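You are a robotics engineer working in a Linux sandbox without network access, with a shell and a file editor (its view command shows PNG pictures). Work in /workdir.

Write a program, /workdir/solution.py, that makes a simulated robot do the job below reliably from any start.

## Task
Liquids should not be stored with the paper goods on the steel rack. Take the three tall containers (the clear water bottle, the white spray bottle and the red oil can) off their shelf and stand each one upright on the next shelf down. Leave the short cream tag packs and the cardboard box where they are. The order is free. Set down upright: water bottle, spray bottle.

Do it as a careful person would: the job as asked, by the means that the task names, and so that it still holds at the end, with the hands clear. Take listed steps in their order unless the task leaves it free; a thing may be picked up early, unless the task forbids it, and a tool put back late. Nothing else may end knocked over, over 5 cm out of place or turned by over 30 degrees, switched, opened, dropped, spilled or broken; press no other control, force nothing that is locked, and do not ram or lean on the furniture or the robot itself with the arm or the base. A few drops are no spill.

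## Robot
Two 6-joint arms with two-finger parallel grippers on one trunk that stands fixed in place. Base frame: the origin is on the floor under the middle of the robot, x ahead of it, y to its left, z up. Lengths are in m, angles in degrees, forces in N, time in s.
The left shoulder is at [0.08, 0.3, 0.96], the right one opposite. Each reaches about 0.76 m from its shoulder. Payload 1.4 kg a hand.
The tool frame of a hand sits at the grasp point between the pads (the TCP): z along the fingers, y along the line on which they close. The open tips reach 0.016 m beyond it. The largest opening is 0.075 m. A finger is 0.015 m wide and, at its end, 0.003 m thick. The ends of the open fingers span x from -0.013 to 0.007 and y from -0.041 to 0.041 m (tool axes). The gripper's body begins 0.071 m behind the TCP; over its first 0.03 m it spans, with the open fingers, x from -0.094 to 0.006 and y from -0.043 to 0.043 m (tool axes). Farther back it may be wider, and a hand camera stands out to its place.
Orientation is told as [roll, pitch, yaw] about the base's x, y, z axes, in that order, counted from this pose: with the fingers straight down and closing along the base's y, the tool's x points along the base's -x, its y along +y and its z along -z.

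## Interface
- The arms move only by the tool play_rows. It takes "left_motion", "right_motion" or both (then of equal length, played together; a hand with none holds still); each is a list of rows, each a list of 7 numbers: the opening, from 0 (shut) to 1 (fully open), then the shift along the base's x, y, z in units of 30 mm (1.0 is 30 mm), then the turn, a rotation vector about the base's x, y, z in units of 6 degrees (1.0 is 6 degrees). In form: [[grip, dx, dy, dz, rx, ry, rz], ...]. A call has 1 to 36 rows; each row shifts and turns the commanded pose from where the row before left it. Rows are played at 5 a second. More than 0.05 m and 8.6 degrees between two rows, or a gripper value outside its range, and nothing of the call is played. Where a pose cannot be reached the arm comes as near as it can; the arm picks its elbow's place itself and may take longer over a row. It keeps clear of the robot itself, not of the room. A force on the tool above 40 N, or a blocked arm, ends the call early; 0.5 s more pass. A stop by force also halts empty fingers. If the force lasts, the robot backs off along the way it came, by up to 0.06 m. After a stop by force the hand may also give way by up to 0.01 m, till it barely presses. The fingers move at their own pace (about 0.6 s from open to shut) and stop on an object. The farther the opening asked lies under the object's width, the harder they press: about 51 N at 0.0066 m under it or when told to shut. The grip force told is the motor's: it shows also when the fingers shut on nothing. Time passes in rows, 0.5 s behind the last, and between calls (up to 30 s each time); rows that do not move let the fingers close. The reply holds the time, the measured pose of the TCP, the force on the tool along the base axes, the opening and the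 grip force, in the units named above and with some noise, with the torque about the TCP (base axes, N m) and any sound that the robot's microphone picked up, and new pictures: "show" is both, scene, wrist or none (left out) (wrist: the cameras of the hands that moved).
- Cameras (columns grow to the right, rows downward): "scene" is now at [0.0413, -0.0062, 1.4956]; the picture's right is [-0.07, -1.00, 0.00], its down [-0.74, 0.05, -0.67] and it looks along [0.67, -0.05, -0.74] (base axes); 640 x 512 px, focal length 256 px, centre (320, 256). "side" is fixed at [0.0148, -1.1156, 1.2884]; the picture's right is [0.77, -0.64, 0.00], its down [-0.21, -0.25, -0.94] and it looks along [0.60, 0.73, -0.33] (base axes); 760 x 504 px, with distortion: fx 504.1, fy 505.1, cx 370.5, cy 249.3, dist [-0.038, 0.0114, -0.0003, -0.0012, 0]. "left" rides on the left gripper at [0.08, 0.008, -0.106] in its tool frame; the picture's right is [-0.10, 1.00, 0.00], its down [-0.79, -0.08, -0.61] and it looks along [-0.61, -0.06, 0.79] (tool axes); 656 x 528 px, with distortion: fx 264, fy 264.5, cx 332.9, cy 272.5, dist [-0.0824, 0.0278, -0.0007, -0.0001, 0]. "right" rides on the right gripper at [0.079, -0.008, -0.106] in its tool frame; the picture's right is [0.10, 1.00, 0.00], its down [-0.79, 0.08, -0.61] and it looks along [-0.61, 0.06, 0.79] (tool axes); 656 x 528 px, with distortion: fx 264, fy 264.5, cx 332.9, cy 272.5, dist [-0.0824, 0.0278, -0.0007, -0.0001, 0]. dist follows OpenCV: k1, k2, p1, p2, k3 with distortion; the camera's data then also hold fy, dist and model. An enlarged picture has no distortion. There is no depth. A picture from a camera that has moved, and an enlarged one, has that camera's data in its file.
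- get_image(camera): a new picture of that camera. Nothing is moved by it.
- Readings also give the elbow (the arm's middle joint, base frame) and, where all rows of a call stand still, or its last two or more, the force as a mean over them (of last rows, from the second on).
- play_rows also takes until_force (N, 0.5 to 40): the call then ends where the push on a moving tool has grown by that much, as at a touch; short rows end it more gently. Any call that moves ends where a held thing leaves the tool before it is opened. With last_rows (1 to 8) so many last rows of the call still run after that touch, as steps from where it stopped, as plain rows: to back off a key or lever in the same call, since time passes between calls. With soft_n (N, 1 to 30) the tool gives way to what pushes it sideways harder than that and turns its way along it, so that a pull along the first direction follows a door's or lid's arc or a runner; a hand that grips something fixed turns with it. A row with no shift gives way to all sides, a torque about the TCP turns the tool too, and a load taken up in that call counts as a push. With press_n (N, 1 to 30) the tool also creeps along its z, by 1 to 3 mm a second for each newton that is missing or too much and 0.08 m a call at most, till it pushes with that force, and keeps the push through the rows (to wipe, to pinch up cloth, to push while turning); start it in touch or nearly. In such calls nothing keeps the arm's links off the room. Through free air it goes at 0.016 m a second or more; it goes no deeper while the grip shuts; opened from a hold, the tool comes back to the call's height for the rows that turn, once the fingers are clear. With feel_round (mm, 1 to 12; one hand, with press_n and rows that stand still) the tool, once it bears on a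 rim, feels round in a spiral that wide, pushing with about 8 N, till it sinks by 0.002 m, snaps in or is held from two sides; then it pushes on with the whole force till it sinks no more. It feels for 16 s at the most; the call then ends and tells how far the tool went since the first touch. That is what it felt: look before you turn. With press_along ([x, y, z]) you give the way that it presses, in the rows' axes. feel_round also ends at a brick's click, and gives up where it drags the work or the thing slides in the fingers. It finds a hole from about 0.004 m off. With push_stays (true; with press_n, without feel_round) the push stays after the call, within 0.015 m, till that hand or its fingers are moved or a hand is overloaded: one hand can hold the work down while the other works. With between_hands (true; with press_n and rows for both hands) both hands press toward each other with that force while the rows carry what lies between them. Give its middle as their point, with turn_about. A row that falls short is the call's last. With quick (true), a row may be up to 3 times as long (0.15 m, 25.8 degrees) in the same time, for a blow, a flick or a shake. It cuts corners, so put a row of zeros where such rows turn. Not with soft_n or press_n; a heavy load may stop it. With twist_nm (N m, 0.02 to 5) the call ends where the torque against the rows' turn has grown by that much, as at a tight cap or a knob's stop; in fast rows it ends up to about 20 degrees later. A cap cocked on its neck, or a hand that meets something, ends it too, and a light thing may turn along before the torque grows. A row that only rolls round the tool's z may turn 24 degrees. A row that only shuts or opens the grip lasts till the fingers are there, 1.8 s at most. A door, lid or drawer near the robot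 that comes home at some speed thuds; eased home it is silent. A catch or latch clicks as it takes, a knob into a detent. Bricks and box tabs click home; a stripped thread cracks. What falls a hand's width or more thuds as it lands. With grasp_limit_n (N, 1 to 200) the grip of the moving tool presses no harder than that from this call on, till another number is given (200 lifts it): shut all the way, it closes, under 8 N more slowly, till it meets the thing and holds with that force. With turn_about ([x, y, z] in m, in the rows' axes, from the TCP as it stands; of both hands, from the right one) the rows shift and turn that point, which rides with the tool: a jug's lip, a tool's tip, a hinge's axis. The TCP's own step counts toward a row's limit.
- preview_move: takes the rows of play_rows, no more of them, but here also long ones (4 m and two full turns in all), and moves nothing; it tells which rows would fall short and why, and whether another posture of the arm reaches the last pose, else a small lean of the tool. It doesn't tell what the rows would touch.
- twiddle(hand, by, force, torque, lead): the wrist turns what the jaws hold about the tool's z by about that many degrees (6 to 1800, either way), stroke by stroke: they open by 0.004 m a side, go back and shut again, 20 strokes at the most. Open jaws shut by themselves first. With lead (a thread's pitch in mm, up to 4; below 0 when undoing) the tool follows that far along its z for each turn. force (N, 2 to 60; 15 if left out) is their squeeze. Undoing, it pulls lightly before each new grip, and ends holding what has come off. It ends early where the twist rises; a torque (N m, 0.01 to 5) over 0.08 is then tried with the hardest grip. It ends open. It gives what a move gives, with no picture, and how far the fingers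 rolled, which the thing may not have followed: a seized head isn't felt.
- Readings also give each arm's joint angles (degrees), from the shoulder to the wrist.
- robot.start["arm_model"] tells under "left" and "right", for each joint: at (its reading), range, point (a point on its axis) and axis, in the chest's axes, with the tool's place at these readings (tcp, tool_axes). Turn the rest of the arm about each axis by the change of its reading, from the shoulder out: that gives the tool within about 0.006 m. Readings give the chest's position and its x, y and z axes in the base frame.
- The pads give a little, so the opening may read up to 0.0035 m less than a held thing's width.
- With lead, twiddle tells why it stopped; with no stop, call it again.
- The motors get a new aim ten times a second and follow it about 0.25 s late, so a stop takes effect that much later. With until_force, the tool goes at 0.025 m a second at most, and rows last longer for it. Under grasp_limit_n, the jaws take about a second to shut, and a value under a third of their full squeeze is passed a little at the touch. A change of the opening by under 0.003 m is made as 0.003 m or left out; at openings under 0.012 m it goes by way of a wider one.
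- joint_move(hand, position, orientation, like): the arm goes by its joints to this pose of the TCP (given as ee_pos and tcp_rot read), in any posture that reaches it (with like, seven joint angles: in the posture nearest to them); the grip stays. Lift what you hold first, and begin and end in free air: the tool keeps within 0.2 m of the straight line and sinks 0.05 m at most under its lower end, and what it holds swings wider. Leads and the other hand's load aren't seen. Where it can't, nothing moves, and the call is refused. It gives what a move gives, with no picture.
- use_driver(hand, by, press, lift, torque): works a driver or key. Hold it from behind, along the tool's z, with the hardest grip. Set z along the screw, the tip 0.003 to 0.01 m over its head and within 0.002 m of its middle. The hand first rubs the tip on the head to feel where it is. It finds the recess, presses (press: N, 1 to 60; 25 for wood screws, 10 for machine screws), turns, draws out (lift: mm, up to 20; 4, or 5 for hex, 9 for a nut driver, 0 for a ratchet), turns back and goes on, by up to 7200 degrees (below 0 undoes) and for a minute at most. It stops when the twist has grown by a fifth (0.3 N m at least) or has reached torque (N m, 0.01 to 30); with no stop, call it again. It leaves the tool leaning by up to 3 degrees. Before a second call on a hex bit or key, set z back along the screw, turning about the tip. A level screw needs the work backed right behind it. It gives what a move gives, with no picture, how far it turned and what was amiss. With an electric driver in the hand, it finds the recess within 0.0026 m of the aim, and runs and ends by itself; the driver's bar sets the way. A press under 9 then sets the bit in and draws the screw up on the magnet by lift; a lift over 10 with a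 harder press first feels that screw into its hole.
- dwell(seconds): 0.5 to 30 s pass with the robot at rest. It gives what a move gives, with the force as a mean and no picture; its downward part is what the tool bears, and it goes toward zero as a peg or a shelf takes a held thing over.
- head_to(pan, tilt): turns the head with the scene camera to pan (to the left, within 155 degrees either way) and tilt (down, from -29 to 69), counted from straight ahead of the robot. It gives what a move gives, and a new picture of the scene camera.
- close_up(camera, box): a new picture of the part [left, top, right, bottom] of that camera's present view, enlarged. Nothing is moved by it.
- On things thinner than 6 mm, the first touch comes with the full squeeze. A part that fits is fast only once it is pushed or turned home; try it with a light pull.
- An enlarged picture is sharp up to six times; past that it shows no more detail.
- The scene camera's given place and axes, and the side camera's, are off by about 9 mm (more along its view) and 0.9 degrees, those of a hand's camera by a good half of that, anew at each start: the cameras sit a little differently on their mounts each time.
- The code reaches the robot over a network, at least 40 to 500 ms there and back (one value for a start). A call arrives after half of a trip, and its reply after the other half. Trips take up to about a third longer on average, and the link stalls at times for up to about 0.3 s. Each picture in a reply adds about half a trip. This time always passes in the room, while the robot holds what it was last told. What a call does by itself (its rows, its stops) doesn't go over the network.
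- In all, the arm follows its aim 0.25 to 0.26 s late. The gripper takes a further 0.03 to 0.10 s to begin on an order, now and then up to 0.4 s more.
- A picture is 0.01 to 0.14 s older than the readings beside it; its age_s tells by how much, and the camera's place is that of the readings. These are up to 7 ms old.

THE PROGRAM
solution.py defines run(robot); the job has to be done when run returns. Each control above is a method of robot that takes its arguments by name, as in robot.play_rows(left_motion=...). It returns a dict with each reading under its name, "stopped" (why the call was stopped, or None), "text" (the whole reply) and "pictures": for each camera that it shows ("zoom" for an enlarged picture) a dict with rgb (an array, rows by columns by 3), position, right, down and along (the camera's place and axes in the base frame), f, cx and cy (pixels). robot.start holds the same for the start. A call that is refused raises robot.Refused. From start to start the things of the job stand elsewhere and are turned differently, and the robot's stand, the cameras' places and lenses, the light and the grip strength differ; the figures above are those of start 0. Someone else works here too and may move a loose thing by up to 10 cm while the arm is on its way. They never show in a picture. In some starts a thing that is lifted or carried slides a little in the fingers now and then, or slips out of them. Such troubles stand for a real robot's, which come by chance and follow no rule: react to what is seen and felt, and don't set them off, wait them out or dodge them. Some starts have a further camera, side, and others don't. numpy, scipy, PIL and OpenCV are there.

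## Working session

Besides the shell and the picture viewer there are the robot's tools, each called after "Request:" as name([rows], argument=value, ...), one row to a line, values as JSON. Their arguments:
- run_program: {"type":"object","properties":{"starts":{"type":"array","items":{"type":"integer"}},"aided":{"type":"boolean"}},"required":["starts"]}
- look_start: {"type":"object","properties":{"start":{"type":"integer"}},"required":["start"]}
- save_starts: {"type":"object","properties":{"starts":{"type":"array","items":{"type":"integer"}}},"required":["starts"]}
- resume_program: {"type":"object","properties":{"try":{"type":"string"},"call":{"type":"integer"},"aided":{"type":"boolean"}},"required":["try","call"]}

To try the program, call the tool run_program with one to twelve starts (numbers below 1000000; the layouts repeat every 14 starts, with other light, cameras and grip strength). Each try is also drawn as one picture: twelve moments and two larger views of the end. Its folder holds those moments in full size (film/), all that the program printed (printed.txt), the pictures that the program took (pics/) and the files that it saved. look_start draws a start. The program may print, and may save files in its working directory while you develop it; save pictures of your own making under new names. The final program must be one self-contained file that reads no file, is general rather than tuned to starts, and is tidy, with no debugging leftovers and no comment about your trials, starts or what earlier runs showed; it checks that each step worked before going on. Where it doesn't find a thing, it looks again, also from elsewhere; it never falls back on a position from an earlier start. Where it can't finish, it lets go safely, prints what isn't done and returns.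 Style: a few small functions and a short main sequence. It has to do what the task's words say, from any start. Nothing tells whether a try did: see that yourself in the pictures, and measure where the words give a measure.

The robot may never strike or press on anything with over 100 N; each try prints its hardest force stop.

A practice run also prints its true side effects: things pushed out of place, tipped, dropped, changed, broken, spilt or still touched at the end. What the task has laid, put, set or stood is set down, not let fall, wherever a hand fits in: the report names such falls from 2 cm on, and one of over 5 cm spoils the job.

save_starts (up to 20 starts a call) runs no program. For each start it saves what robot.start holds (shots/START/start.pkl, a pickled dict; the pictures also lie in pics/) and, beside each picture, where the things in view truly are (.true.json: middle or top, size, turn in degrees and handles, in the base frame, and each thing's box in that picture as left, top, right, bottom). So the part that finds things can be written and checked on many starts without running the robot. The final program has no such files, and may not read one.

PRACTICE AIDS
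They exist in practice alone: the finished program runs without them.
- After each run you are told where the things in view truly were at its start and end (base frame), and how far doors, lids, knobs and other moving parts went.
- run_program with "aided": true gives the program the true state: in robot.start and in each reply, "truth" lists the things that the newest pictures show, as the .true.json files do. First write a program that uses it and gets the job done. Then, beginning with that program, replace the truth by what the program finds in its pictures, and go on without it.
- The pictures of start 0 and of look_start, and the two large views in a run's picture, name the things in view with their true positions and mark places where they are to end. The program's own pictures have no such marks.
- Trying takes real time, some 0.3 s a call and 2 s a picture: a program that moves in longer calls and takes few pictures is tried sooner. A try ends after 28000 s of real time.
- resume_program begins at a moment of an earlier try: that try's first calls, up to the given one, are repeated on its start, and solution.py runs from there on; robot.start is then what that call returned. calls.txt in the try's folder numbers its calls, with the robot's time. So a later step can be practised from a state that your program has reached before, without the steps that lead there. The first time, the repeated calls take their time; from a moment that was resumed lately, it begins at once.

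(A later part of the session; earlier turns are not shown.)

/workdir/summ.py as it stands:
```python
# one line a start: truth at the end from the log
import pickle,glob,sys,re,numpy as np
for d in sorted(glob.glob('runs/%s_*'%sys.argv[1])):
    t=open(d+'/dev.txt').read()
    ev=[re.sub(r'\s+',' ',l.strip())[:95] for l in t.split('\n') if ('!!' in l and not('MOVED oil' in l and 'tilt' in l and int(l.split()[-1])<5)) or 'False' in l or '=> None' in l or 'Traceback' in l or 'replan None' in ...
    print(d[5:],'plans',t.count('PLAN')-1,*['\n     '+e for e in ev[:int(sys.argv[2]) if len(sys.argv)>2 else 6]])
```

```bash
cd /workdir; python3 summ.py 044 10 | head -100; cat runs/044_start222/dev.txt | cut -c1-220 | head -300
```

```text
044_start212 plans 4 
     lift_out False w34.6 foot [0.371 0.037 0.973] 
     stand_up False w34.6 [ 7 -3 -6 1 1 0] 
     !! 99 stopped in row 9 (right hand): the held thing left the tool; the commanded 
     lift_out False w0.0 foot [ 0.628 -0.084 0.947] 
     stand_up False w0.0 [ 0 0 0 0 0 0] 
     => None
044_start213 plans 3 
     !! 105 stopped in row 3 (right hand): the force on the tool passed its limit at 40
044_start214 plans 3
044_start215 plans 3
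044_start216 plans 3
044_start217 plans 3
044_start218 plans 3
044_start219 plans 3
044_start220 plans 3 
     !! 109 row 5 (row 5: joint 4 at its end (1 is at the shoulder); short by 0.006 m and 0.0 degree
044_start221 plans 3
044_start222 plans 5 
     !! 27 stopped in row 11 (right hand): the held thing left the tool; the commanded 
     !! 27 heard: thud 
     stand_up False w0.0 [ 0 0 0 0 0 0] 
     => None 
     !! 68 stopped in row 10 (left hand): the held thing left the tool; the commanded 
     lift_out False w0.0 foot [0.553 0.219 0.951] 
     stand_up False w0.0 [ 0 0 0 0 0 0] 
     => None 
     !! 166 stopped in row 7 (left hand): the held thing left the tool; the commanded p 
     lift_out False w29.2 foot [0.554 0.216 0.948]
044_start223 plans 3
rack 0.70 [ 0.465 -0.09  -0.008]
  zoom spray bottle 0.78 [0.575 0.048] 10 T [ -6   6   0] y-0 t0
  zoom oil can      0.79 [ 0.579 -0.087] -158 T [ -1   5  -0] y0 t0
  zoom water bottle 0.72 [0.551 0.221] 2 T [  3   9   0] y0 t0
PLAN oil can right (0.003, 0.105) [ 0.576 -0.088  1.053 22.335 28.     0.   ] cost 1.5 end [  0.617  -0.149 -15.     28.   ] 7.7s
  still 13 spray bottle in view 1.00 sc 0.78 [  0   0   0]
  still 14 oil can      in view 0.81 sc 0.77 [  0  -0  -0]
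  still 15 water bottle in view 1.00 sc 0.72 [  0   0   0]
   15 realign  sc 0.77 d [  7  -6  -8  -1   1   0] lean 1 err [ -3  -2  -3  -0   0   0] w75.1 T [  6  -2  -8] y1 t0
   18 realign  sc 0.75 d [ -1  -2   3  -0   2   1] lean 2 err [ -1   2   1   0   0  -0] w75.1 T [ -5   1   3] y1 t0
   21 realign  sc 0.74 d [ -3   0   0   0  -1   0] lean 1 err [  1  -1   1   0  -0   0] w75.1 T [ -3   5   0] y1 t0
  close_in True [  4   0   1   0  -0   0] bias [  6  -7  -3   0   2  -1]
  replan 1.4 [  0.62   -0.151   0.67  -15.     27.733]
   26 lift_out sc 0.70 d [ -8  -1  -3  -0  -4   1] lean 3 err [  6   1  -2  -0  -0   0] w37.4 T [  2  12  -2] y1 t4
   !! 27 stopped in row 11 (right hand): the held thing left the tool; the commanded
   !! 27 heard: thud
   29 stand_up sc 0.42 d [ 17  -3  -0   2   0  -6] lean 9 err [  0   0   0   0   0   0] w0.0 T [219 217 787] y-97 t91
   29 stand_up sc 0.48 d [ 24  -3  10   1   8 -10] lean 2 err [  0   0   0   0   0   0] w0.0 T [216 211 787] y-101 t91
  stand_up False w0.0 [  0   0   0   0   0   0]
  => None
  zoom spray bottle 0.77 [0.575 0.048] 10 T [ -6   6   0] y-0 t0
  zoom water bottle 0.72 [0.551 0.221] 2 T [  3   9   0] y0 t0
  look 40 0.5 oil can      0.16 [ 0.562 -0.338] -113 T [362 -120 575] y-84 t91
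  look 45 0.5 oil can      0.17 [ 0.529 -0.333] -89 T [330 -115 575] y-60 t91
  look 50 0.9 oil can      0.08 [ 0.491 -0.511] -118 T [292 -293 999] y-89 t91
  look 55 0.9 oil can      0.30 [0.576 0.054] 71 T [376 272 999] y100 t91
PLAN water bottle left (0, 0.102) [ 0.551  0.221  1.05   2.247 18.     0.   ] cost 1.5 end [ 0.62  0.3  45.   18.  ] 8.2s
  still 58 spray bottle in view 1.00 sc 0.78 [  0   0   0]
  still 59 water bottle in view 0.61 sc 0.73 [  0  -0   0]
   59 realign  sc 0.75 d [ -7 -11  22  -1  -0   0] lean 1 err [ -2   2  -5   0   0   0] w75.1 T [ -3  -5  22] y0 t0
   62 realign  sc 0.72 d [  1   2  -2  -1  -1  -0] lean 1 err [ -1  -2  -1   0   0   0] w75.1 T [  6  10  -2] y0 t0
   65 realign  sc 0.77 d [  0   1  -1   0  -1  -1] lean 1 err [  0  -1   1   0  -0  -0] w75.1 T [  4  10  -1] y0 t0
  close_in True [  0  -1   3   0  -0  -0] bias [ -5  -9  18  -0  -1  -1]
  replan 1.5 [  0.62    0.239   0.669 -30.     17.791]
   !! 68 stopped in row 10 (left hand): the held thing left the tool; the commanded 
   70 lift_out sc 0.22 d [ -0  12 -11   1   3   0] lean 6 err [  0   0   0   0   0   0] w0.0 T [-29  18  83] y0 t0
   70 lift_out sc 0.70 d [ 57   4 -80   2  10  -3] lean 2 err [  0   0   0   0   0   0] w0.0 T [ -0  11   3] y0 t0
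  lift_out False w0.0 foot [0.553 0.219 0.951]
   70 stand_up sc 0.76 d [  1  -1   0  -0   0  -1] lean 2 err [  0   0   0   0   0   0] w0.0 T [ -0  10   3] y0 t0
  stand_up False w0.0 [  0   0   0   0   0   0]
  => None
  zoom spray bottle 0.78 [0.575 0.048] 10 T [ -6   6   0] y-0 t0
  zoom water bottle 0.74 [0.556 0.217] -5 T [  3   9   0] y0 t0
  look 83 0.5 oil can      0.15 [ 0.552 -0.33 ] -81 T [352 -112 575] y-52 t91
  look 88 0.5 oil can      0.18 [ 0.594 -0.444] -141 T [394 -226 575] y-112 t91
  look 93 0.9 oil can      0.15 [0.573 0.349] -159 T [373 567 999] y-130 t91
  look 98 0.9 oil can      0.30 [0.575 0.053] 68 T [375 271 999] y97 t91
PLAN spray bottle right (-0.004, 0.188) [ 0.571  0.047  1.136  9.817 -6.     0.   ] cost 3.3 end [  0.605  -0.004 -15.      0.   ] 6.8s
  still 101 spray bottle in view 0.57 sc 0.74 [  3   1  -0]
  still 102 water bottle in view 1.00 sc 0.73 [  0   0   0]
  102 realign  sc 0.83 d [ -2  -1  -6  -0   1   0] lean 1 err [ -1  -1  -5   0   1  -0] w64.0 T [-11   4  -6] y-0 t0
  105 realign  sc 0.79 d [  3  -2  -1   0   0  -0] lean 0 err [ -2  -0   4  -0  -1  -0] w64.0 T [ -4   4  -1] y-0 t0
  108 realign  sc 0.75 d [  2  -0  -1   0   1   0] lean 1 err [ -1   1   2  -0  -0  -0] w64.0 T [ -6   6  -1] y0 t0
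  close_in True [ -3   0   2  -0  -0  -0] bias [  9  -9  -9  -0   3  -1]
  replan 2.8 [  0.603  -0.003   0.754 -15.     -0.363]
  113 lift_out sc 0.66 d [  0   0   2  -0  -0  -0] lean 1 err [  3   2  -7  -0   1   1] w30.0 T [ -1   9   5] y-0 t0
  116 stand_up sc 0.72 d [ -0   1  -8  -0  -2   0] lean 3 err [ 12   2  14  -0  -1   2] w29.2 T [ -5  17  -1] y1 t4
  123 let_go   sc 0.76 d [ 14   5   1  -1   3  -2] lean 0 err [  3   1  -4   0   0   0] w64.4 T [-10  13   1] y-0 t0
  126 let_go   sc 0.84 d [ -3   0   2  -0  -0  -0] lean 0 err [ -0  -2  -8   0   1  -1] w64.4 T [-13  14   3] y-0 t0
  129 let_go   sc 0.85 d [ -3  -2   3  -0  -0  -1] lean 0 err [ -0   0   1  -0  -0  -0] w64.4 T [-15  11   6] y-1 t0
  => [0.615 0.003 0.524]
  zoom water bottle 0.74 [0.556 0.217] -8 T [  3   9   0] y0 t0
  look 139 0.5 oil can      0.15 [ 0.523 -0.272] 47 T [323 -54 575] y76 t91
  look 144 0.5 oil can      0.18 [ 0.53  -0.358] -88 T [330 -140 575] y-59 t91
  look 149 0.9 oil can      0.17 [0.555 0.341] 16 T [355 559 999] y45 t91
  look 154 0.9 oil can      0.00 [ 0.5   -0.634] 0 T [300 -416 999] y29 t91
PLAN water bottle left (0, 0.116) [ 0.556  0.217  1.064 -2.232 18.     0.   ] cost 1.5 end [  0.62   0.27 -30.    18.  ] 4.8s
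  still 157 water bottle in view 0.64 sc 0.72 [  1  -0   0]
  157 realign  sc 0.74 d [  1  -2   4   0   0  -1] lean 0 err [  0   1  -4  -0   0  -0] w75.1 T [  3   7   4] y0 t0
  160 realign  sc 0.74 d [  0   2  -2   0  -0   0] lean 0 err [ -3  -2  -3   0   0  -0] w75.1 T [  4  10  -2] y0 t0
  163 realign  sc 0.75 d [ -0   0  -2   0  -1  -4] lean 1 err [  0   0   2   0  -0   0] w75.1 T [  4   9  -2] y0 t0
  close_in True [  0   0   3   0  -0   0] bias [ -4  -9  18  -0  -1  -1]
  replan 1.5 [ 0.621  0.27   0.683 30.    17.982]
   !! 166 stopped in row 7 (left hand): the held thing left the tool; the commanded p
  168 lift_out sc 0.23 d [  5   2 -14  -3   4  -0] lean 5 err [  0   0   0   0   0   0] w29.2 T [ 15   1  48] y0 t0
  168 lift_out sc 0.75 d [  5  -1 -52   1   8   0] lean 2 err [  0   0   0   0   0   0] w29.2 T [ -0   9  -1] y0 t0
  lift_out False w29.2 foot [0.554 0.216 0.948]
  168 stand_up sc 0.75 d [ -0   0   0   0  -0   0] lean 1 err [  0   0   0   0   0   0] w29.2 T [ -0   9  -1] y0 t0
  175 let_go   sc 0.74 d [ -1  -1  -0   0  -0  -0] lean 1 err [ -0   0   0   0   0   0] w75.1 T [ -1  10  -0] y0 t0
  178 let_go   sc 0.77 d [ -1  -2   2  -0  -1   2] lean 0 err [  4   1   3  -0  -0   0] w75.1 T [  2   8   2] y0 t0
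  181 let_go   sc 0.74 d [  1   0   2  -0  -0  -1] lean 0 err [ -1  -1   1  -0  -0   0] w75.1 T [  4   7   5] y0 t0
  => None
  zoom water bottle 0.72 [0.556 0.215] 1 T [  2   9   0] y0 t0
  look 191 0.5 oil can      0.17 [ 0.558 -0.401] -98 T [358 -183 575] y-69 t91
  look 196 0.5 oil can      0.18 [ 0.507 -0.353] 74 T [307 -135 575] y103 t91
  look 201 0.9 oil can      0.15 [0.515 0.322] -147 T [315 540 999] y-118 t91
  look 206 0.9 oil can      0.00 [ 0.5   -0.634] 0 T [300 -416 999] y29 t91
PLAN water bottle left (0, 0.102) [ 0.556  0.215  1.05   0.93  18.     0.   ] cost 3.3 end [ 0.62  0.24 30.   18.  ] 5.6s
  still 209 water bottle in view 0.60 sc 0.73 [  0  -0   0]
  209 realign  sc 0.72 d [ -1  -2   3  -0   1   2] lean 1 err [ -2   1  -5  -0   0   0] w75.1 T [ -0   6   3] y0 t0
  212 realign  sc 0.72 d [  1   3  -2  -0  -0  -1] lean 1 err [ -1  -0  -0   0  -0   0] w75.1 T [  4  12  -2] y0 t0
  215 realign  sc 0.77 d [ -0   1  -1   0  -1  -0] lean 1 err [ -0  -1   2   0  -0  -0] w75.1 T [  3  11  -1] y0 t0
  close_in True [  0  -2   3   0  -0  -0] bias [ -5 -10  18   0  -1  -2]
  replan 1.5 [  0.589   0.209   0.669 -45.     17.845]
  220 lift_out sc 0.52 d [  9  -1   0   0  -1  -1] lean 3 err [  7   0   6   0  -1   1] w57.7 T [ 11  -1  -3] y0 t4
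  220 lift_out sc 0.62 d [  6  -0  11   0  -3  -3] lean 4 err [  7   0   6   0  -1   1] w57.7 T [ 12  -1  -2] y0 t4
  223 stand_up sc 0.75 d [ -2  -0  -5  -0  -0   0] lean 3 err [  7   2   8  -0  -1   1] w57.3 T [  8   1  -4] y0 t3
  230 let_go   sc 0.83 d [ -3  -6  -2   3   3  -1] lean 4 err [  1  -0   1  -1  -1  -0] w74.7 T [  5  13  -4] y0 t0
  233 let_go   sc 0.75 d [ -3   1   1   0  -0   4] lean 4 err [ -1  -0  -8   1   1  -1] w74.7 T [  4  17  -3] y0 t0
  236 let_go   sc 0.79 d [ -0   2  -1   0   1   0] lean 4 err [  0  -2   1   0  -0  -0] w74.7 T [  3  21  -5] y0 t0
  => [0.596 0.22  0.524]
  look 245 0.5 oil can      0.16 [ 0.553 -0.407] -100 T [353 -189 575] y-71 t91
  look 250 0.5 oil can      0.19 [ 0.507 -0.369] 70 T [308 -151 575] y99 t91
  look 255 0.9 oil can      0.07 [ 0.505 -0.545] -159 T [305 -327 999] y-130 t91
  look 260 0.9 oil can      0.00 [ 0.5   -0.634] 0 T [300 -416 999] y29 t91
PLAN None 0.0s
```

```bash
cd /workdir; ls runs/044_start222 runs/044_start222/film; cat src/d_hand.py src/e_job.py
```

```text
runs/044_start222:
calls.txt
dev.txt
film
film.png
fits.pkl
log.pkl
pics
printed.txt
solution.py

runs/044_start222/film:
00_0s.png
01_19s.png
02_59s.png
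03_82s.png
04_105s.png
05_144s.png
06_195s.png
07_250s.png
08_306s.png
09_383s.png
10_492s.png
11_577s.png


# ---------------------------------------------------------------- the head and the hands

SLOW, EASY, BRISK, FASTEST = 0.011, 0.02, 0.032, 0.046     # metres a row; a degree counts as 5.5 mm
ASTRAY = 0.07                                               # a hand this far from its aim hasn't got there
SEEN = 0.4                                                  # the least score of a fit that is believed


class Head:
    """The head camera, set right by the rack's level shelves. `rack` is None if it finds no rack."""

    def __init__(self, robot):
        self.robot, self.mount, self.rack = robot, AS_TOLD, None
        for view in map(self.look, (0, -15, 15, -30, 30)):
            seen, score = find_rack(view)
            if score > 0.52:
                self.rack = Thing(seen.kind, (view.position - (view.position - seen.foot) @ seen.axes) * (1, 1, 0))
                self.mount = view.mount(seen, self.rack)
                break

    def look(self, pan):
        self.wide = View(self.robot.head_to(pan=pan, tilt=46)["pictures"]["scene"], self.mount)
        return self.wide

    def zoom(self, point):
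        """An enlarged view round a point."""
        size = np.array(self.wide.rgb.shape[1::-1])
        half = size * self.wide.focal / 1700
        middle = np.clip(self.wide.project(point)[0], half, size - half)
        box = np.r_[middle - half, middle + half].round().astype(int).tolist()
        return View(self.robot.close_up(camera="scene", box=box)["pictures"]["zoom"], self.mount)


class Hand:
    """An arm that is led so as to come to rest at `aim` while it bears `share` of its `load`.

    `bias` is how far its readings lie off, as its camera has found against the things that the head saw.
    """

    def __init__(self, robot, side):
        self.robot, self.side, self.opening, self.stopped = robot, side, FULL_OPEN, False
        self.load, self.share, self.bias, self.mount = None, 0.0, np.zeros(6), AS_TOLD
        self.read(robot.start)
        self.aim, self.picture = self.pose, robot.start["pictures"].get(side)
        view, known = self.view(), self.part(fingers(self.width))
        seen, score = fit(view, known, (0.005, 0.005, 0.005, 0.5, 0.5, 0.5), [self.part(PALM_IN_VIEW)], view.position)
        if score > SEEN:
            self.mount = view.mount(seen, known)

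    def read(self, reply):
        self.told = np.array(reply[f"{self.side}_ee_pos"]), turn("xyz", reply[f"{self.side}_tcp_rot"]) * (-1, 1, -1)
        self.pose = tool_pose(*self.told) - self.bias
        if self.pose[4] > 80:       # pointing down, yaw and roll are one turn
            self.pose[[3, 5]] = wrapped(self.pose[3] - self.pose[5]), 0
        self.width, self.picture = reply[f"{self.side}_width"], None

    def come_to_rest(self):
        """A stretched arm swings on for a moment after its move."""
        for _ in range(4):
            before = self.pose
            self.read(self.robot.dwell(seconds=0.5))
            if span(self.pose - before) < 0.004:
                return

    @property
    def frame(self):
        return self.pose[:3], tool_axes(self.pose)

    @property
    def holding(self):
        return self.opening == 0 and self.width > 0.0025

    def arm(self, poses):
        """The postures that the motors take for these true poses."""
        return Arm(self.side, np.atleast_2d(poses) + self.bias)

    def correct(self, pose):
        """Take it that the hand truly rests at that pose."""
        self.bias = self.bias + self.pose - pose
        self.aim = self.pose = pose

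    def part(self, pieces):
        return Thing(Shape(pieces), *self.frame)

    def whole(self):
        """The hand, and cubes round the arm, as they hide things from the head."""
        (centres,), radii = Arm(self.side, self.pose[None]).balls()
        cubes = centres[:, None] + radii[:, None, None] * np.array(list(product((-1, 1), repeat=3)))
        return [self.part(fingers(self.width) + PALM), Thing(Shape([("black", cube) for cube in cubes]), np.zeros(3))]

    def view(self):
        self.picture = self.picture or self.robot.get_image(camera=self.side)["pictures"][self.side]
        view = View(self.picture, self.mount)
        camera = Thing(None, view.position, view.axes).seen_from(*self.told).moved(*self.frame)
        view.position, view.axes = camera.foot, camera.axes
        return view

    def sight(self, guesses, spread, others=()):
        """The best fit of a thing in the hand camera's picture."""
        view, others = self.view(), [self.part(fingers(self.width) + PALM_IN_VIEW), *others]
        return best(fit(view, guess, spread, others) for guess in guesses)

    def steps(self, path):
        """Shifts and turns of the command between rows of (pose, share)."""
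        places, turns = self.arm(path[:, :6]).aims(self.load, path[:, 6])
        return np.c_[np.diff(places, axis=0), (turns[1:] * turns[:-1].inv()).as_rotvec(degrees=True)]

    def play(self, steps):
        rows = np.c_[np.full(len(steps), self.opening / FULL_OPEN), steps[:, :3] / 0.03, steps[:, 3:] / 6]
        try:
            reply = self.robot.play_rows(**{f"{self.side}_motion": rows.tolist()}, show="none")
            self.read(reply)
            cut_short = bool(reply["stopped"]) or "out of reach" in reply["text"]
        except self.robot.Refused:
            cut_short = True
        self.come_to_rest()
        self.stopped = cut_short or span(self.pose - self.aim) > ASTRAY
        if self.stopped:
            self.aim, self.share = self.pose, self.share if self.holding else 0.0
        return not self.stopped

    def move(self, corners, paces, shares=None):
        """Go through the corners, each with its pace and share of the load. False if the arm was stopped."""
        corners = np.atleast_2d(corners)
        shares = np.broadcast_to(self.share if shares is None else shares, len(corners))
        knots = np.c_[np.vstack([self.aim, corners]), np.r_[self.share, shares]]
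        path = np.vstack([knots[0], *(np.linspace(a, b, 41)[1:] for a, b in zip(knots, knots[1:]))])
        paces = np.repeat(np.broadcast_to(paces, len(corners)), 40)
        time = np.r_[0, np.cumsum(span(self.steps(path) * np.repeat((1, 1.4), 3)) / paces + 1e-6)]
        count = np.ceil(time[-1])
        if self.load:       # a loaded arm droops so far that it counts as blocked wherever a call ends
            count = max(min(count, 34), np.ceil(time[-1] * paces.max() / FASTEST))
        ticks = np.convolve(np.pad(np.linspace(0, time[-1], int(count) + 1), 2, "edge"), (0.25, 0.5, 0.25), "valid")
        path = np.array([np.interp(ticks, time, column) for column in path.T]).T
        for first in range(0, len(path) - 1, 36):
            part = path[first:first + 37]
            self.aim, self.share = part[-1, :6], part[:, 6].max()
            if not self.play(self.steps(part)):
                return False
            self.share = part[-1, 6]
        return True

    def set_opening(self, opening, rows=3):
        self.opening = min(opening, FULL_OPEN)
        self.play(np.zeros((rows, 6)))

    def travel(self, room, goal):
        """Take the empty hand to the goal by a clear way."""
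        self.aim = self.pose
        way = free_way(room, self.aim, goal)
        return way is not None and self.move(way[1:], BRISK)


# ---------------------------------------------------------------- taking stock

def on_upper_shelf(head, kinds):
    """The containers of these kinds that the head sees standing on the upper shelf."""
    wide = head.look(0)
    rough = [search(wide, kind, head.rack, UPPER, ()) for kind in kinds]
    rough = [thing for thing, score in sorted(rough, key=lambda found: -found[1]) if score > 0.6 * SEEN]
    found = []
    for index, guess in enumerate(rough):
        thing, score = settle(head.zoom(guess.centre), guess, found + rough[index + 1:], 5)
        apart = all(np.linalg.norm(thing.foot - other.foot) > 0.05 for other in found)
        if score > 1.2 * SEEN and thing.foot[0] > head.rack.foot[0] and apart:
            found.append(thing)
    return found


def has_moved(head, hand, thing, things):
    """Whether the head has enough of a container's place in view, past the arm, and no longer sees it there."""
    view, others = head.zoom(thing.centre), hand.whole() + [other for other in things if other is not thing]
    in_view = len(outline(view, thing, others)[0]) / len(outline(view, thing)[0])
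    seen, score = fit(view, thing, (0.012, 0.012, 1e-4, 0.01, 0.01, 2), others, count=2)
    return in_view > 0.15 and (score < 0.85 * SEEN or np.linalg.norm(seen.foot - thing.foot) > 0.012)


def look_over(hand, room, rack, level, kinds):
    """The containers of these kinds that the hand's camera finds standing on a shelf, from a place in front of it."""
    sign, (height, pitch) = SIDE[hand.side], {UPPER: (1.17, 30), LOWER: (0.93, 62)}[level]
    hand.travel(room, np.array([0.32, 0.2 * sign, height, -20 * sign, pitch, 0]))
    view, others = hand.view(), [hand.part(fingers(hand.width) + PALM_IN_VIEW)]
    seen, _ = fit(view, rack, (0.012, 0.012, 0.012, 3, 3, 3), others, view.position)
    view.remount(view.mount(seen, rack))
    hand.travel(room, rest_pose(hand.side))
    others += [thing for thing in room.things if thing.kind not in kinds]
    return [thing for thing, score in (search(view, kind, rack, level, others) for kind in kinds) if score > SEEN]


def survey(head, hands, placed):
    """All the containers that are found standing, and the room of each arm. The hands look for what the head misses."""
    def missing():
        return [kind for kind in KINDS if all(thing.kind is not kind for thing in things)]

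    def rooms():
        fixed = surroundings(*head.rack.foot[:2], np.vstack([clutter(head.wide, head.rack, level, things) for level in (UPPER, LOWER)]))
        return {side: Room(hand, head.rack.foot[0], fixed, tuple(things)) for side, hand in hands.items()}

    things = list(placed)
    things += on_upper_shelf(head, missing())
    for level, side in product((LOWER, UPPER), SIDE):
        if missing():
            things += look_over(hands[side], rooms()[side], head.rack, level, missing())
    return things, rooms()


# ---------------------------------------------------------------- moving one container

PRESS = 0.006       # how far a container is aimed below the shelf that is to bear it
LAG = 0.012         # how far the joints' friction keeps a rising hand below its aim
MOST_SLIDE = 0.012  # how far a container may slide in the fingers and still go its planned way


def realign(hand, room, plan, spread, gain):
    """Correct the hand by how its camera sees the container, its turn with that gain. False if it isn't in its place."""
    known, place = plan.thing, plan.grip.place
    seen, score = hand.sight([known], (spread,) * 3 + (3.5,) * 3, room.things)
    error, twist = seen.at(place) - known.at(place), Rotation.from_matrix(known.axes @ seen.axes.T)
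    if score < SEEN or np.hypot(*error[:2]) > 2.5 * spread or np.degrees(twist.magnitude()) > 15:
        return False
    untwist = (twist**gain).as_matrix()
    hand.correct(tool_pose(known.at(place) + untwist @ (hand.pose[:3] - seen.at(place)), untwist @ tool_axes(hand.pose)))
    return True


def close_in(hand, room, plan):
    """Lead the open fingers from the stand-off round the container.

    The joints' friction spoils short moves, so a miss is put right by drawing back and coming in again.
    """
    spread, gain = 0.018, 0.7
    for start, end in ((STAND_OFF - 0.015, 0.05), (0.045, 0), (0.035, 0), (0.035, 0), (0.035, 0)):
        if not realign(hand, room, plan, spread, gain) or hand.arm(plan.grasp).spare()[0] < 1:
            return False
        if np.all(np.abs((hand.pose - plan.grasp)[:3] @ turn("z", plan.grasp[3])) < (0.006, 0.005, plan.grip.slack)):
            return True
        if not hand.move([backed(plan.grasp, start), backed(plan.grasp, end)], SLOW):
            return False
        spread, gain = 0.007, 0.7 if end else 0
    return realign(hand, room, plan, spread, gain) and np.linalg.norm((hand.pose - plan.grasp)[:3]) < 0.009


def watch_load(hand):
    """Find the load again in the hand camera; it may have slid or swung in the fingers."""
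    guess = hand.load.moved(*hand.frame)
    seen, score = hand.sight([guess], (0.006, 0.004, 0.012, 3, 3, 2))
    if score < 1.5 * SEEN:
        slid = [guess.moved(-slide * guess.axes[:, 2]) for slide in (0.01, 0.04, 0.07)]
        seen, score = best([(seen, score), hand.sight(slid, (0.015, 0.015, 0.015, 8, 8, 5))])
    if score > SEEN:
        hand.load = seen.seen_from(*hand.frame)
    return hand.load.moved(*hand.frame)


def standing(hand, room, pose, foot):
    """The hand pose, turned little from `pose`, that stands the load on that foot as upright as there is room for."""
    tilt = Rotation.align_vectors(UP, tool_axes(pose) @ hand.load.axes[:, 2])[0].as_rotvec(degrees=True)
    lean = np.linalg.norm(tilt) + 1e-9
    for angle in np.linspace(np.clip(lean - 2, 0, 12), 0, 4):
        axes = Rotation.from_rotvec(tilt * angle / lean, degrees=True).as_matrix() @ tool_axes(pose)
        upright = tool_pose(foot - axes @ hand.load.foot, axes)
        if hand.arm(upright).spare(hand.load)[0] > 4 and room.clearance(upright[None])[0] > LEAST_GAP:
            break
    return upright


def on_shelf(thing, behind, tolerance):
    """Whether a held thing's foot is that near to a shelf's top, and behind that x."""
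    return thing.foot[0] > behind and min(abs(thing.foot[2] - level) for level in (UPPER, LOWER)) < tolerance


def lift_out(hand, room, plan):
    """Take the load to the way's halt. False unless it then hangs there free and as it was gripped."""
    gripped, way = hand.load, shifted(plan.way[1:5], LAG * UP)
    hand.move(way, [EASY, SLOW, EASY, BRISK], 1.0)
    sunk = on_shelf(watch_load(hand), room.front - 0.03, 0.012) and hand.stopped
    slide = np.linalg.norm(hand.load.at(-gripped.foot @ gripped.axes))
    return hand.holding and not sunk and slide < MOST_SLIDE and span(hand.pose - way[-1]) < ASTRAY


def carry(hand, room, plan):
    """Take the load from the halt to the way's end, allowing for how it now lies, and lower it there."""
    way = plan.way[5:].copy()
    change = standing(hand, room, way[-1], way[-1, :3] + tool_axes(way[-1]) @ plan.load.foot) - way[-1]
    way[:, 2] += change[2]
    way[1:, 3:] += change[3:]
    way[-2:, 2] -= PRESS
    hand.move(way, [BRISK, BRISK, EASY, SLOW, EASY], [1, 1, 1, 1, 0])


def stand_up(hand, room):
    """If the load is over a shelf, lower and right it until the shelf bears it, and take the push off it."""
    for tries_left in (3, 2, 1, 0):
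        thing = watch_load(hand)
        if hand.stopped and on_shelf(thing, room.front - 0.03, 0.012):
            hand.share = 0.0
        if not (hand.holding and on_shelf(thing, room.front + 0.04, 0.05)):
            break
        borne = hand.share == 0 and hand.pose[2] > hand.aim[2] - 0.003 and on_shelf(thing, room.front, 0.028)
        if borne and thing.lean < (0.4 if tries_left else 0.8) * thing.kind.tipping:
            hand.move(np.r_[hand.pose[:3], hand.aim[3:]], SLOW)
            return True
        if tries_left:
            hand.move(standing(hand, room, hand.pose, thing.foot - PRESS * UP), SLOW, 0.0)
    return False


def deliver(hand, room, plan):
    """Set the gripped container down on the lower shelf, or else back on the upper one. False if neither works.

    The way is planned anew whenever the container has slid in the fingers or the arm has been stopped.
    """
    back = np.array([room.front + 0.09, plan.thing.foot[1], UPPER])
    for first, second in [(None, back)] * 2 + [(back, None)] * 3:
        if lift_out(hand, room, plan):
            carry(hand, room, plan)
        if stand_up(hand, room):
            return True
        if not hand.holding:
            break
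        grasp = standing(hand, room, hand.pose, hand.load.moved(*hand.frame).foot)
        held = replace(plan, thing=hand.load.moved(grasp[:3], tool_axes(grasp)), grasp=grasp)
        if not (plan := with_carry(room, held, first) or with_carry(room, held, second)):
            break
    return False


def let_go(hand, room, plan):
    """Open the fingers and draw them off the container, keeping it between them. Returns it as last seen, or None."""
    thing = hand.load.moved(*hand.frame)
    hand.load, hand.share = None, 0.0
    hand.set_opening(hand.width + 0.008)
    hand.set_opening(plan.grip.opening)
    held = hand.pose
    for stage in ([backed(held, 0.015), backed(held, 0.05)], [withdrawn(held)], []):
        seen, score = hand.sight([thing, thing.turned(thing.yaw)], (0.008, 0.008, 0.008, 3, 3, 4), room.things)
        thing, hand.aim = seen if score > SEEN else thing, hand.pose
        aside = np.clip((thing.at(plan.grip.place) - held[:3]) @ tool_axes(held), -0.025, 0.025) * (1, 1, 0)
        if stage:
            hand.move([shifted(pose, tool_axes(held) @ aside) for pose in stage], SLOW)
    return thing if score > SEEN and thing.lean < 15 else None


def transfer(head, hand, room, plan):
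    """Move one container. Returns it as it is then seen to stand on the lower shelf, or None."""
    others = room.without(plan.thing.kind)
    hand.opening = plan.grip.opening
    if not hand.travel(room, backed(plan.grasp, STAND_OFF)):
        return None
    if any(has_moved(head, hand, other, room.things) for other in room.things if other.is_up):
        return None
    if not (close_in(hand, others, plan) and (final := with_carry(others, replace(plan, grasp=hand.pose)))):
        hand.move(backed(hand.aim, max(0, STAND_OFF - np.linalg.norm((hand.aim - plan.grasp)[:3]))), SLOW)
        return None
    hand.set_opening(0, 5)
    hand.load = plan.thing.seen_from(*hand.frame)
    if plan.grip.widths[0] < hand.width < plan.grip.widths[1] and not deliver(hand, others, final):
        if not hand.holding:
            hand.load, hand.share, hand.aim = None, 0.0, hand.pose
            if hand.pose[0] > room.front - 0.03:
                hand.move(withdrawn(hand.pose), SLOW)
        return None
    thing = let_go(hand, others, plan)
    return Thing(thing.kind, np.r_[thing.foot[:2], LOWER]).turned(thing.yaw) if thing and not thing.is_up else None


def run(robot):
    hands = {side: Hand(robot, side) for side in SIDE}
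    for hand in hands.values():
        hand.move(rest_pose(hand.side), BRISK)
    head, placed, failed = Head(robot), [], []
    while head.rack and len(failed) < 8:
        things, rooms = survey(head, hands, placed if len(placed) < len(KINDS) else [])
        placed = [thing for thing in things if not thing.is_up and any(thing.kind is other.kind for other in placed)]
        if not (plan := best_plan(rooms, [thing for thing in things if thing not in placed], failed)):
            break
        hand, room = hands[plan.side], rooms[plan.side]
        if thing := transfer(head, hand, room, plan):
            placed.append(thing)
            room = replace(room, things=(*room.without(thing.kind).things, thing))
        else:
            failed.append((plan.side, plan.grip))
        if hand.holding or not hand.travel(room, rest_pose(hand.side)):
            break
    for kind in KINDS:
        done = any(thing.kind is kind for thing in placed)
        print(f"{kind.name}: {'stands' if done else 'NOT DONE, is not seen standing'} on the lower shelf")
```

View /workdir/runs/044_start222/film.png

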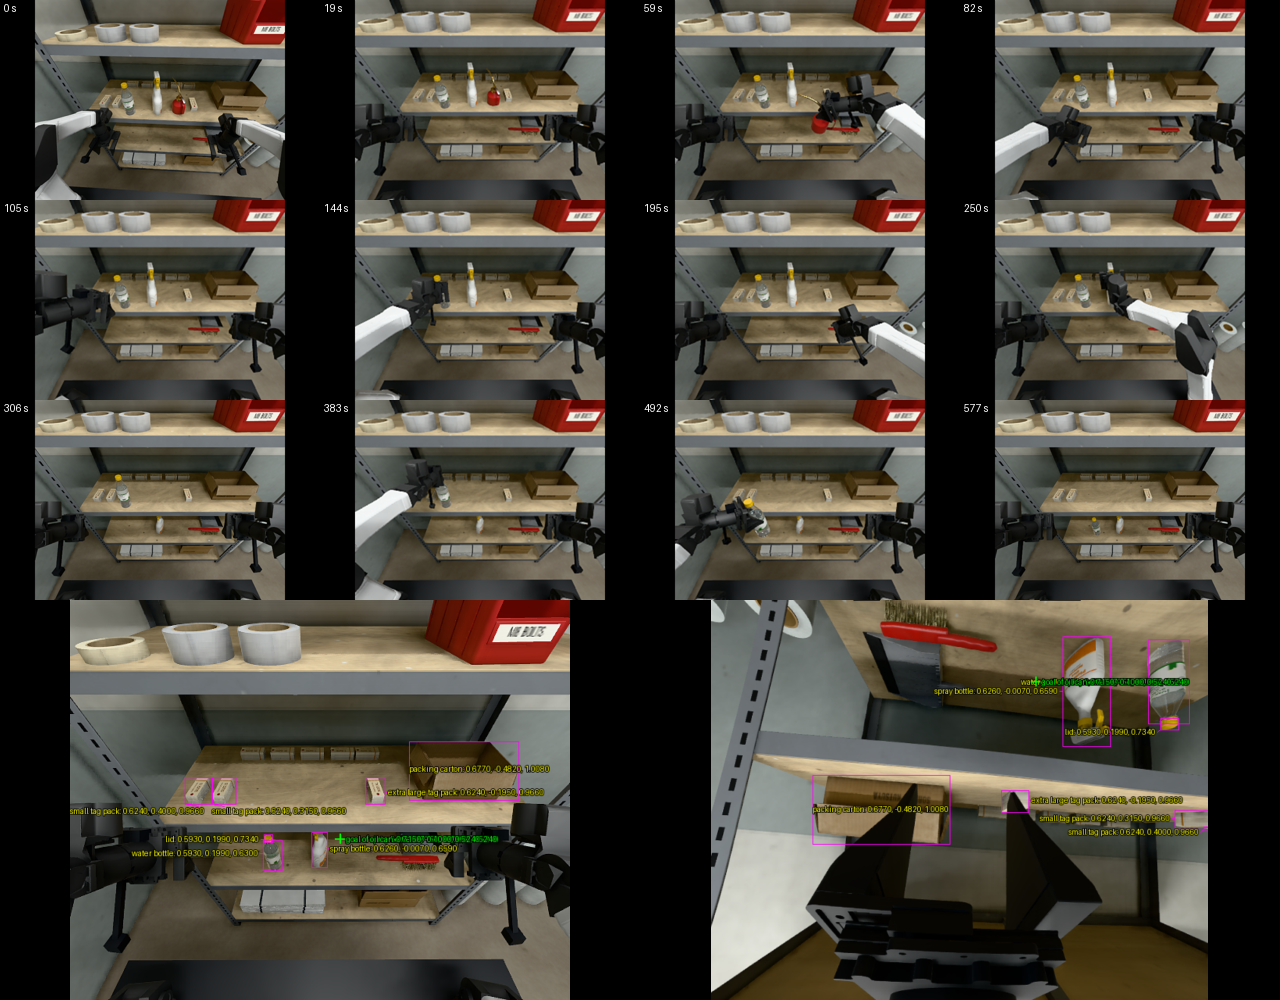

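```bash
cd /workdir; sed -n 20,34p runs/044_start222/calls.txt | cut -c1-400; cat src/b_plan.py
```

```text
20 45.9 s dwell
21 46.5 s get_image
22 53.0 s play_rows
23 54.4 s dwell
24 58.8 s play_rows
25 60.2 s dwell
26 60.7 s get_image
27 64.7 s play_rows
28 66.2 s dwell
29 66.6 s get_image
30 72.1 s play_rows
31 73.5 s dwell
32 75.0 s head_to
33 77.3 s close_up
34 78.8 s close_up

# ---------------------------------------------------------------- the arm and the room it has

class Arm:
    """The arm's posture for each of some hand poses."""

    def __init__(self, side, poses):
        self.side, self.position, self.axes = side, poses[:, :3], tool_axes(poses)
        root = np.array([0.06, 0.3 * SIDE[side], 0.96])
        self.wrist = self.position - self.axes @ (0.044, 0, 0.1663)
        swing = np.arctan2(self.wrist[:, 1] - root[1], self.wrist[:, 0] - root[0])
        out = np.c_[np.cos(swing), np.sin(swing), 0 * swing]
        ahead, sink = np.sum(self.axes[:, :, 2] * out, 1), -self.axes[:, 2, 2]
        dip = np.arctan2(sink, ahead)
        self.link = out * np.cos(dip)[:, None] - UP * np.sin(dip)[:, None]
        self.top = out * np.sin(dip)[:, None] + UP * np.cos(dip)[:, None]
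        self.shoulder, self.hinge = root + 0.02 * out, self.wrist - 0.074 * self.link
        self.across, self.straightness = np.c_[-out[:, 1], out[:, 0], 0 * swing], np.hypot(ahead, sink)
        far, high = np.sum((self.hinge - self.shoulder) * out, 1), (self.hinge - self.shoulder)[:, 2]
        reach = np.hypot(far, high)
        lift = np.arctan2(far, high) - np.arccos(np.clip((0.264**2 + reach**2 - 0.2522**2) / (0.528 * reach), -1, 1))
        self.elbow = self.shoulder + 0.264 * (out * np.sin(lift)[:, None] + UP * np.cos(lift)[:, None])
        forearm = np.arctan2(far - 0.264 * np.sin(lift), high - 0.264 * np.cos(lift)) % (2 * np.pi) + 0.240
        self.hinge_angle = np.degrees(dip - forearm) + 90
        self.margins = [103 - np.abs(np.degrees(lift) - 15), 175 - np.degrees(forearm - lift), (0.509 - reach) * 550,
                        88 - np.degrees(np.arccos(np.clip(self.straightness, 0, 1))),
                        118 - np.degrees(np.arccos(np.clip(-np.sum(self.axes[:, :, 0] * self.top, 1), -1, 1)))]

    def balls(self):
        """Centres and radii of balls that enclose the forearm, the wrist and the hand camera."""
        balls = [(self.elbow + share * (self.hinge - self.elbow) + 0.02 * (1 - share) * UP, 0.055 - 0.015 * share)
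                 for share in np.linspace(0, 1, 6)]
        balls += [(self.wrist - 0.037 * self.link, 0.036), (self.wrist, 0.032)]
        balls += [(self.wrist + rise * self.top + ahead * self.link, 0.03) for rise in (0.04, 0.062) for ahead in (0.012, -0.02)]
        balls += [(self.position + self.axes @ centre, radius) for *centre, radius in (
            (-0.044, 0, -0.11, 0.032), (-0.044, 0, -0.14, 0.03), (0.0, 0, -0.12, 0.009), (0.025, 0, -0.12, 0.009),
            (0.05, 0, -0.12, 0.009), (0.086, 0.008 * SIDE[self.side], -0.115, 0.019))]
        return np.stack([centre for centre, _ in balls], 1), np.array([radius for _, radius in balls])

    def leads(self, load):
        """Point, axis and angle by which each soft joint has to be led to bear the load, from the hand inward."""
        joints = ((self.wrist, self.axes[:, :, 2], 10), (self.wrist, self.top, 10), (self.hinge, self.across, 10),
                  (self.elbow, self.across, 80), (self.shoulder, self.across, 80))     # stiffness in N m a radian
        for point, axis, stiffness in joints:
            lever = self.position + self.axes @ load.centre - point
            yield point, axis, load.kind.weight * (lever[:, 1] * axis[:, 0] - lever[:, 0] * axis[:, 1]) / stiffness

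    def spare(self, load=None):
        """The degrees left to the nearest joint limit."""
        lead = np.degrees(list(self.leads(load))[2][2]) if load else 0
        return np.min([*self.margins, 88 - np.abs(self.hinge_angle + lead)], axis=0)

    def droop(self, load):
        """The angle by which the loaded fingers point below their aim."""
        return np.degrees(np.abs(sum(angle for _, _, angle in list(self.leads(load))[2:]))) * self.straightness

    def aims(self, load=None, share=1.0):
        """The positions and turns to command, so that the hand rests at the poses with that share of the load."""
        position, turns = self.position, Rotation.from_matrix(self.axes)
        for point, axis, angle in self.leads(load) if load else ():
            bend = Rotation.from_rotvec(axis * (share * angle)[:, None])
            position, turns = point + bend.apply(position - point), bend * turns
        return position, turns


HAND_POINTS = skin(fingers(FULL_OPEN) + PALM, 0.025)


def rest_pose(side):
    return np.array([0.30, 0.32 * SIDE[side], 1.03, 0, 45, 0])


def surroundings(front, middle, clutter):
    """The distance field of the rack, the robot's stand and the things that stay."""
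    right, left = middle - RACK_WIDTH / 2, middle + RACK_WIDTH / 2
    boxes = [((front, right, top - BEAM), (front + RACK_DEPTH, left, top)) for top in (LOWER, UPPER, ROOF)]
    boxes += [((front - 0.005, y, 0), (front + 0.04, y + 0.045, 2)) for y in (right - 0.035, left - 0.01)]
    boxes += [((-0.1, -0.45, 0.79), (0.18, 0.45, 0.865)), ((-0.1, -0.1, 0), (0.1, 0.1, 0.8))]
    return Field((0.0, -0.62, 0.44), (0.92, 0.62, 1.43), 0.007, clutter, boxes)


@dataclass(frozen=True)
class Room:
    """What one arm has to keep clear of, the other arm at rest included."""
    hand: "Hand"
    front: float
    fixed: Field
    things: tuple

    @property
    def side(self):
        return self.hand.side

    def gap(self, points):
        other_arm = np.abs(points - (0.13, -0.32 * SIDE[self.side], 1.13)) - (0.2, 0.07, 0.22)
        gaps = [thing.distance(points) - (0 if thing.is_up else 0.015) for thing in self.things]      # those put down are less sure
        return np.min([self.fixed(points), other_arm.max(-1), *gaps], axis=0)

    def clearance(self, poses, load=None):
        """For each pose, the least gap of arm, hand and load (a thing in the tool's axes); joint limits count too."""
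        arm = Arm(self.side, poses)
        centres, radii = arm.balls()
        riders = np.vstack([HAND_POINTS, load.at(load.kind.points)]) if load else HAND_POINTS
        points = np.concatenate([centres, riders @ arm.axes.transpose(0, 2, 1) + poses[:, None, :3]], 1)
        gaps = self.gap(points) - np.r_[radii, np.zeros(len(riders))]
        return np.minimum(gaps.min(1), 0.004 * self.hand.arm(poses).spare(load))

    def without(self, kind):
        return replace(self, things=tuple(thing for thing in self.things if thing.kind is not kind))


def crowding(clearance, wanted=0.04):
    return np.maximum(0, 1 - clearance / wanted) ** 2


def route(room, start, goal, guesses, load=None, tries=400):
    """A short, roomy way from start to goal, improved from the best of some guessed lists of corners.

    A load is kept low over the shelves, and the second corner is a halt at which it droops too little to count as blocked.
    Returns the way's cost, its corners and whether it is clear; it may be tight only near an end that is tight.
    """
    def cost(corners):
        poses = resample(np.array([start, *corners, goal]), 0.02)
        clearance = room.clearance(poses, load)[1:]
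        price = span(np.diff(poses, axis=0)) @ (1 + 30 * crowding(clearance)) + 3 * crowding(clearance.min(), 0.025)
        if load:
            droop = room.hand.arm(corners[1]).droop(load)[0]
            x, _, z = (poses[:, :3] + tool_axes(poses) @ load.foot).T
            too_high = ramp(x - room.front, -0.05, 0) @ np.maximum(0, z - np.where(z > UPPER - BEAM, UPPER, LOWER) - HOVER)
            price += np.sum(((poses[:, 4] - start[4]) / 40) ** 2) / 3 + max(0, droop - MOST_DROOP) + 8 * too_high
        return price

    costs = [cost(corners) for corners in guesses]
    least, best = min(costs), np.array(guesses[int(np.argmin(costs))], float)
    chance = np.random.default_rng(0)
    for _ in range(tries):
        step = chance.normal(size=6) * (0.025, 0.04, 0.025, 10, 4, 0) * (chance.random(6) < 0.5) * chance.choice((0.4, 1.5))
        first = chance.integers(len(best))
        trial = best.copy()
        trial[first:first + chance.integers(1, 3)] += step
        if (price := cost(trial)) < least:
            least, best = price, trial
    corners = np.array([start, *best, goal])
    clearance = room.clearance(resample(corners, 0.008), load)
    growth = 0.001 * np.arange(len(clearance)) - 0.004
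    needed = np.minimum(clearance[0] + growth, clearance[-1] + growth[::-1]).clip(max=LEAST_GAP)
    return least, corners, np.all(clearance > needed)


# ---------------------------------------------------------------- plans

STAND_OFF, LIFT, HOVER, LEAST_GAP, MOST_DROOP = 0.11, 0.028, 0.04, 0.008, 4.5


@dataclass(frozen=True)
class Plan:
    cost: float
    side: str
    thing: Thing
    grip: Grip
    grasp: np.ndarray
    way: np.ndarray = None

    @property
    def load(self):
        return self.thing.seen_from(self.grasp[:3], tool_axes(self.grasp))


def lifted(grasp):
    return shifted(grasp, LIFT * UP - 0.3 * LIFT * heading(grasp[3]))


def withdrawn(pose):
    """The pose after leaving a container; fingers that pointed upward are lowered on the way, to spare the wrist."""
    return backed(np.maximum(pose, (-np.inf,) * 4 + (5, -np.inf)), STAND_OFF)


def cheapest(options, count):
    return sorted(options, key=lambda option: option.cost)[:count]


def grasps(room, thing, failed):
    """The grasps that this arm can come in to and lift from; the ways of holding that have failed cost more."""
    others = room.without(thing.kind)
    for grip in thing.kind.grips:
        offsets = np.linspace(-grip.leeway, grip.leeway, 2 * int(grip.leeway / 6) + 3)
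        for offset, pitch, roll in product(offsets, grip.pitches, grip.rolls):
            yaw = wrapped(thing.yaw + grip.facing + offset)
            if abs(yaw) > 85:
                continue
            grasp = np.r_[thing.at(grip.place), yaw, pitch, roll]
            clearance = others.clearance(resample([backed(grasp, STAND_OFF), grasp, lifted(grasp)], 0.02))
            if clearance.min() > LEAST_GAP:
                askew = 0 if grip.leeway == 180 else (offset / grip.leeway) ** 2
                cost = 6 * crowding(clearance.min()) + 0.3 * askew + 0.02 * abs(pitch - grip.pitches[0]) + grip.cost
                cost += 0.2 * (yaw / 60) ** 2 + 1.5 * failed.count((room.side, grip))
                yield Plan(cost, room.side, thing, grip, grasp)


def spots(room, plan, goal):
    """Free places on a shelf near the goal, the best first: the cost, the hand's pose above it and its pose at the end.

    The hand may come in tilted forward, which spares the loaded wrist, and right the container as the shelf takes it.
    """
    load = plan.load
    x, y, yaw, tilt = np.array(list(product(np.arange(-0.03, 0.1, 0.03), np.arange(-0.36, 0.37, 0.03), range(-60, 61, 15), (0, 6)))).T
    feet = np.c_[goal[0] + x, y, 0 * x + goal[2]]
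    ends, above = (np.c_[feet + rise * UP, yaw, 0 * x + plan.grasp[4] + lean, 0 * x + plan.grasp[5]] for rise, lean in ((0, 0), (HOVER, tilt)))
    ends, above = (shifted(poses, -tool_axes(poses) @ load.foot) for poses in (ends, above))
    clearance = np.min([room.clearance(ends), room.clearance(withdrawn(ends)), room.clearance(above, load)], axis=0)
    costs = 6 * crowding(clearance) + (feet - goal) ** 2 @ (100, 50, 0) + 0.08 * tilt
    for thing in room.things:
        costs += 6 * crowding(np.linalg.norm(feet - thing.foot, axis=1), 0.2)
    return [(costs[i], above[i], ends[i]) for i in np.argsort(costs) if clearance[i] > LEAST_GAP]


def with_carry(room, plan, goal=None):
    """The plan with a way to a place near the goal (by default, on the lower shelf), or None.

    The way's first and last legs take up and give up the weight.
    """
    start, sign = lifted(plan.grasp), SIDE[room.side]
    goal = np.array([room.front + 0.13, plan.thing.kind.lane, LOWER]) if goal is None else goal

    def way(spot_cost, above, end, tries):
        guesses = [[shifted(start, 0.01 * UP - 0.06 * heading(start[3])),
                    (room.front - 0.1, sign * high_y, start[2] + 0.015, -sign * 80, *start[4:]),
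                    (room.front - 0.1, sign * low_y, above[2] + 0.02, -sign * yaw, above[4] + tilt, above[5]),
                    shifted(above, -0.06 * heading(above[3]))]
                   for high_y, low_y, yaw, tilt in product((0.1, -0.04), (0.1, -0.04, -0.2), (45, 70), (0, 10))]
        cost, corners, clear = route(room, start, above, guesses, plan.load, tries)
        corners = np.vstack([plan.grasp, plan.grasp, corners, shifted(above, -HOVER * UP), end])
        return replace(plan, cost=plan.cost + spot_cost + cost, way=corners), clear

    for spot in sorted(spots(room, plan, goal)[:45:4], key=lambda spot: way(*spot, 0)[0].cost)[:2]:
        found, clear = way(*spot, 600)
        if clear:
            return found
    return None


def best_plan(rooms, wanted, failed):
    """The easiest move among the wanted things, or None."""
    options = [plan for thing in wanted for room in rooms.values() for plan in cheapest(grasps(room, thing, failed), 1)]
    plans = []
    for option in cheapest(options, 6):
        if plan := with_carry(rooms[option.side].without(option.thing.kind), option):
            plans.append(plan)
        if len(plans) == 2:
            break
    return cheapest(plans, 1)[0] if plans else None


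def free_way(room, start, goal):
    """Corners of a way for the empty hand, or None."""
    sign = SIDE[room.side]
    guesses = [np.linspace(start, goal, 5)[1:4]]
    guesses += [[(x, y * sign, start[2], yaw * sign, max(start[4], 20), 0), (x, y * sign, (start[2] + goal[2]) / 2, yaw * sign, 45, 0),
                 (x, y * sign, goal[2], yaw * sign, max(goal[4], 20), 0)] for x, y, yaw in product((0.36, 0.42), (0.2, 0.05), (-20, -50))]
    _, corners, clear = route(room, start, goal, guesses, tries=300)
    return corners if clear else None
```

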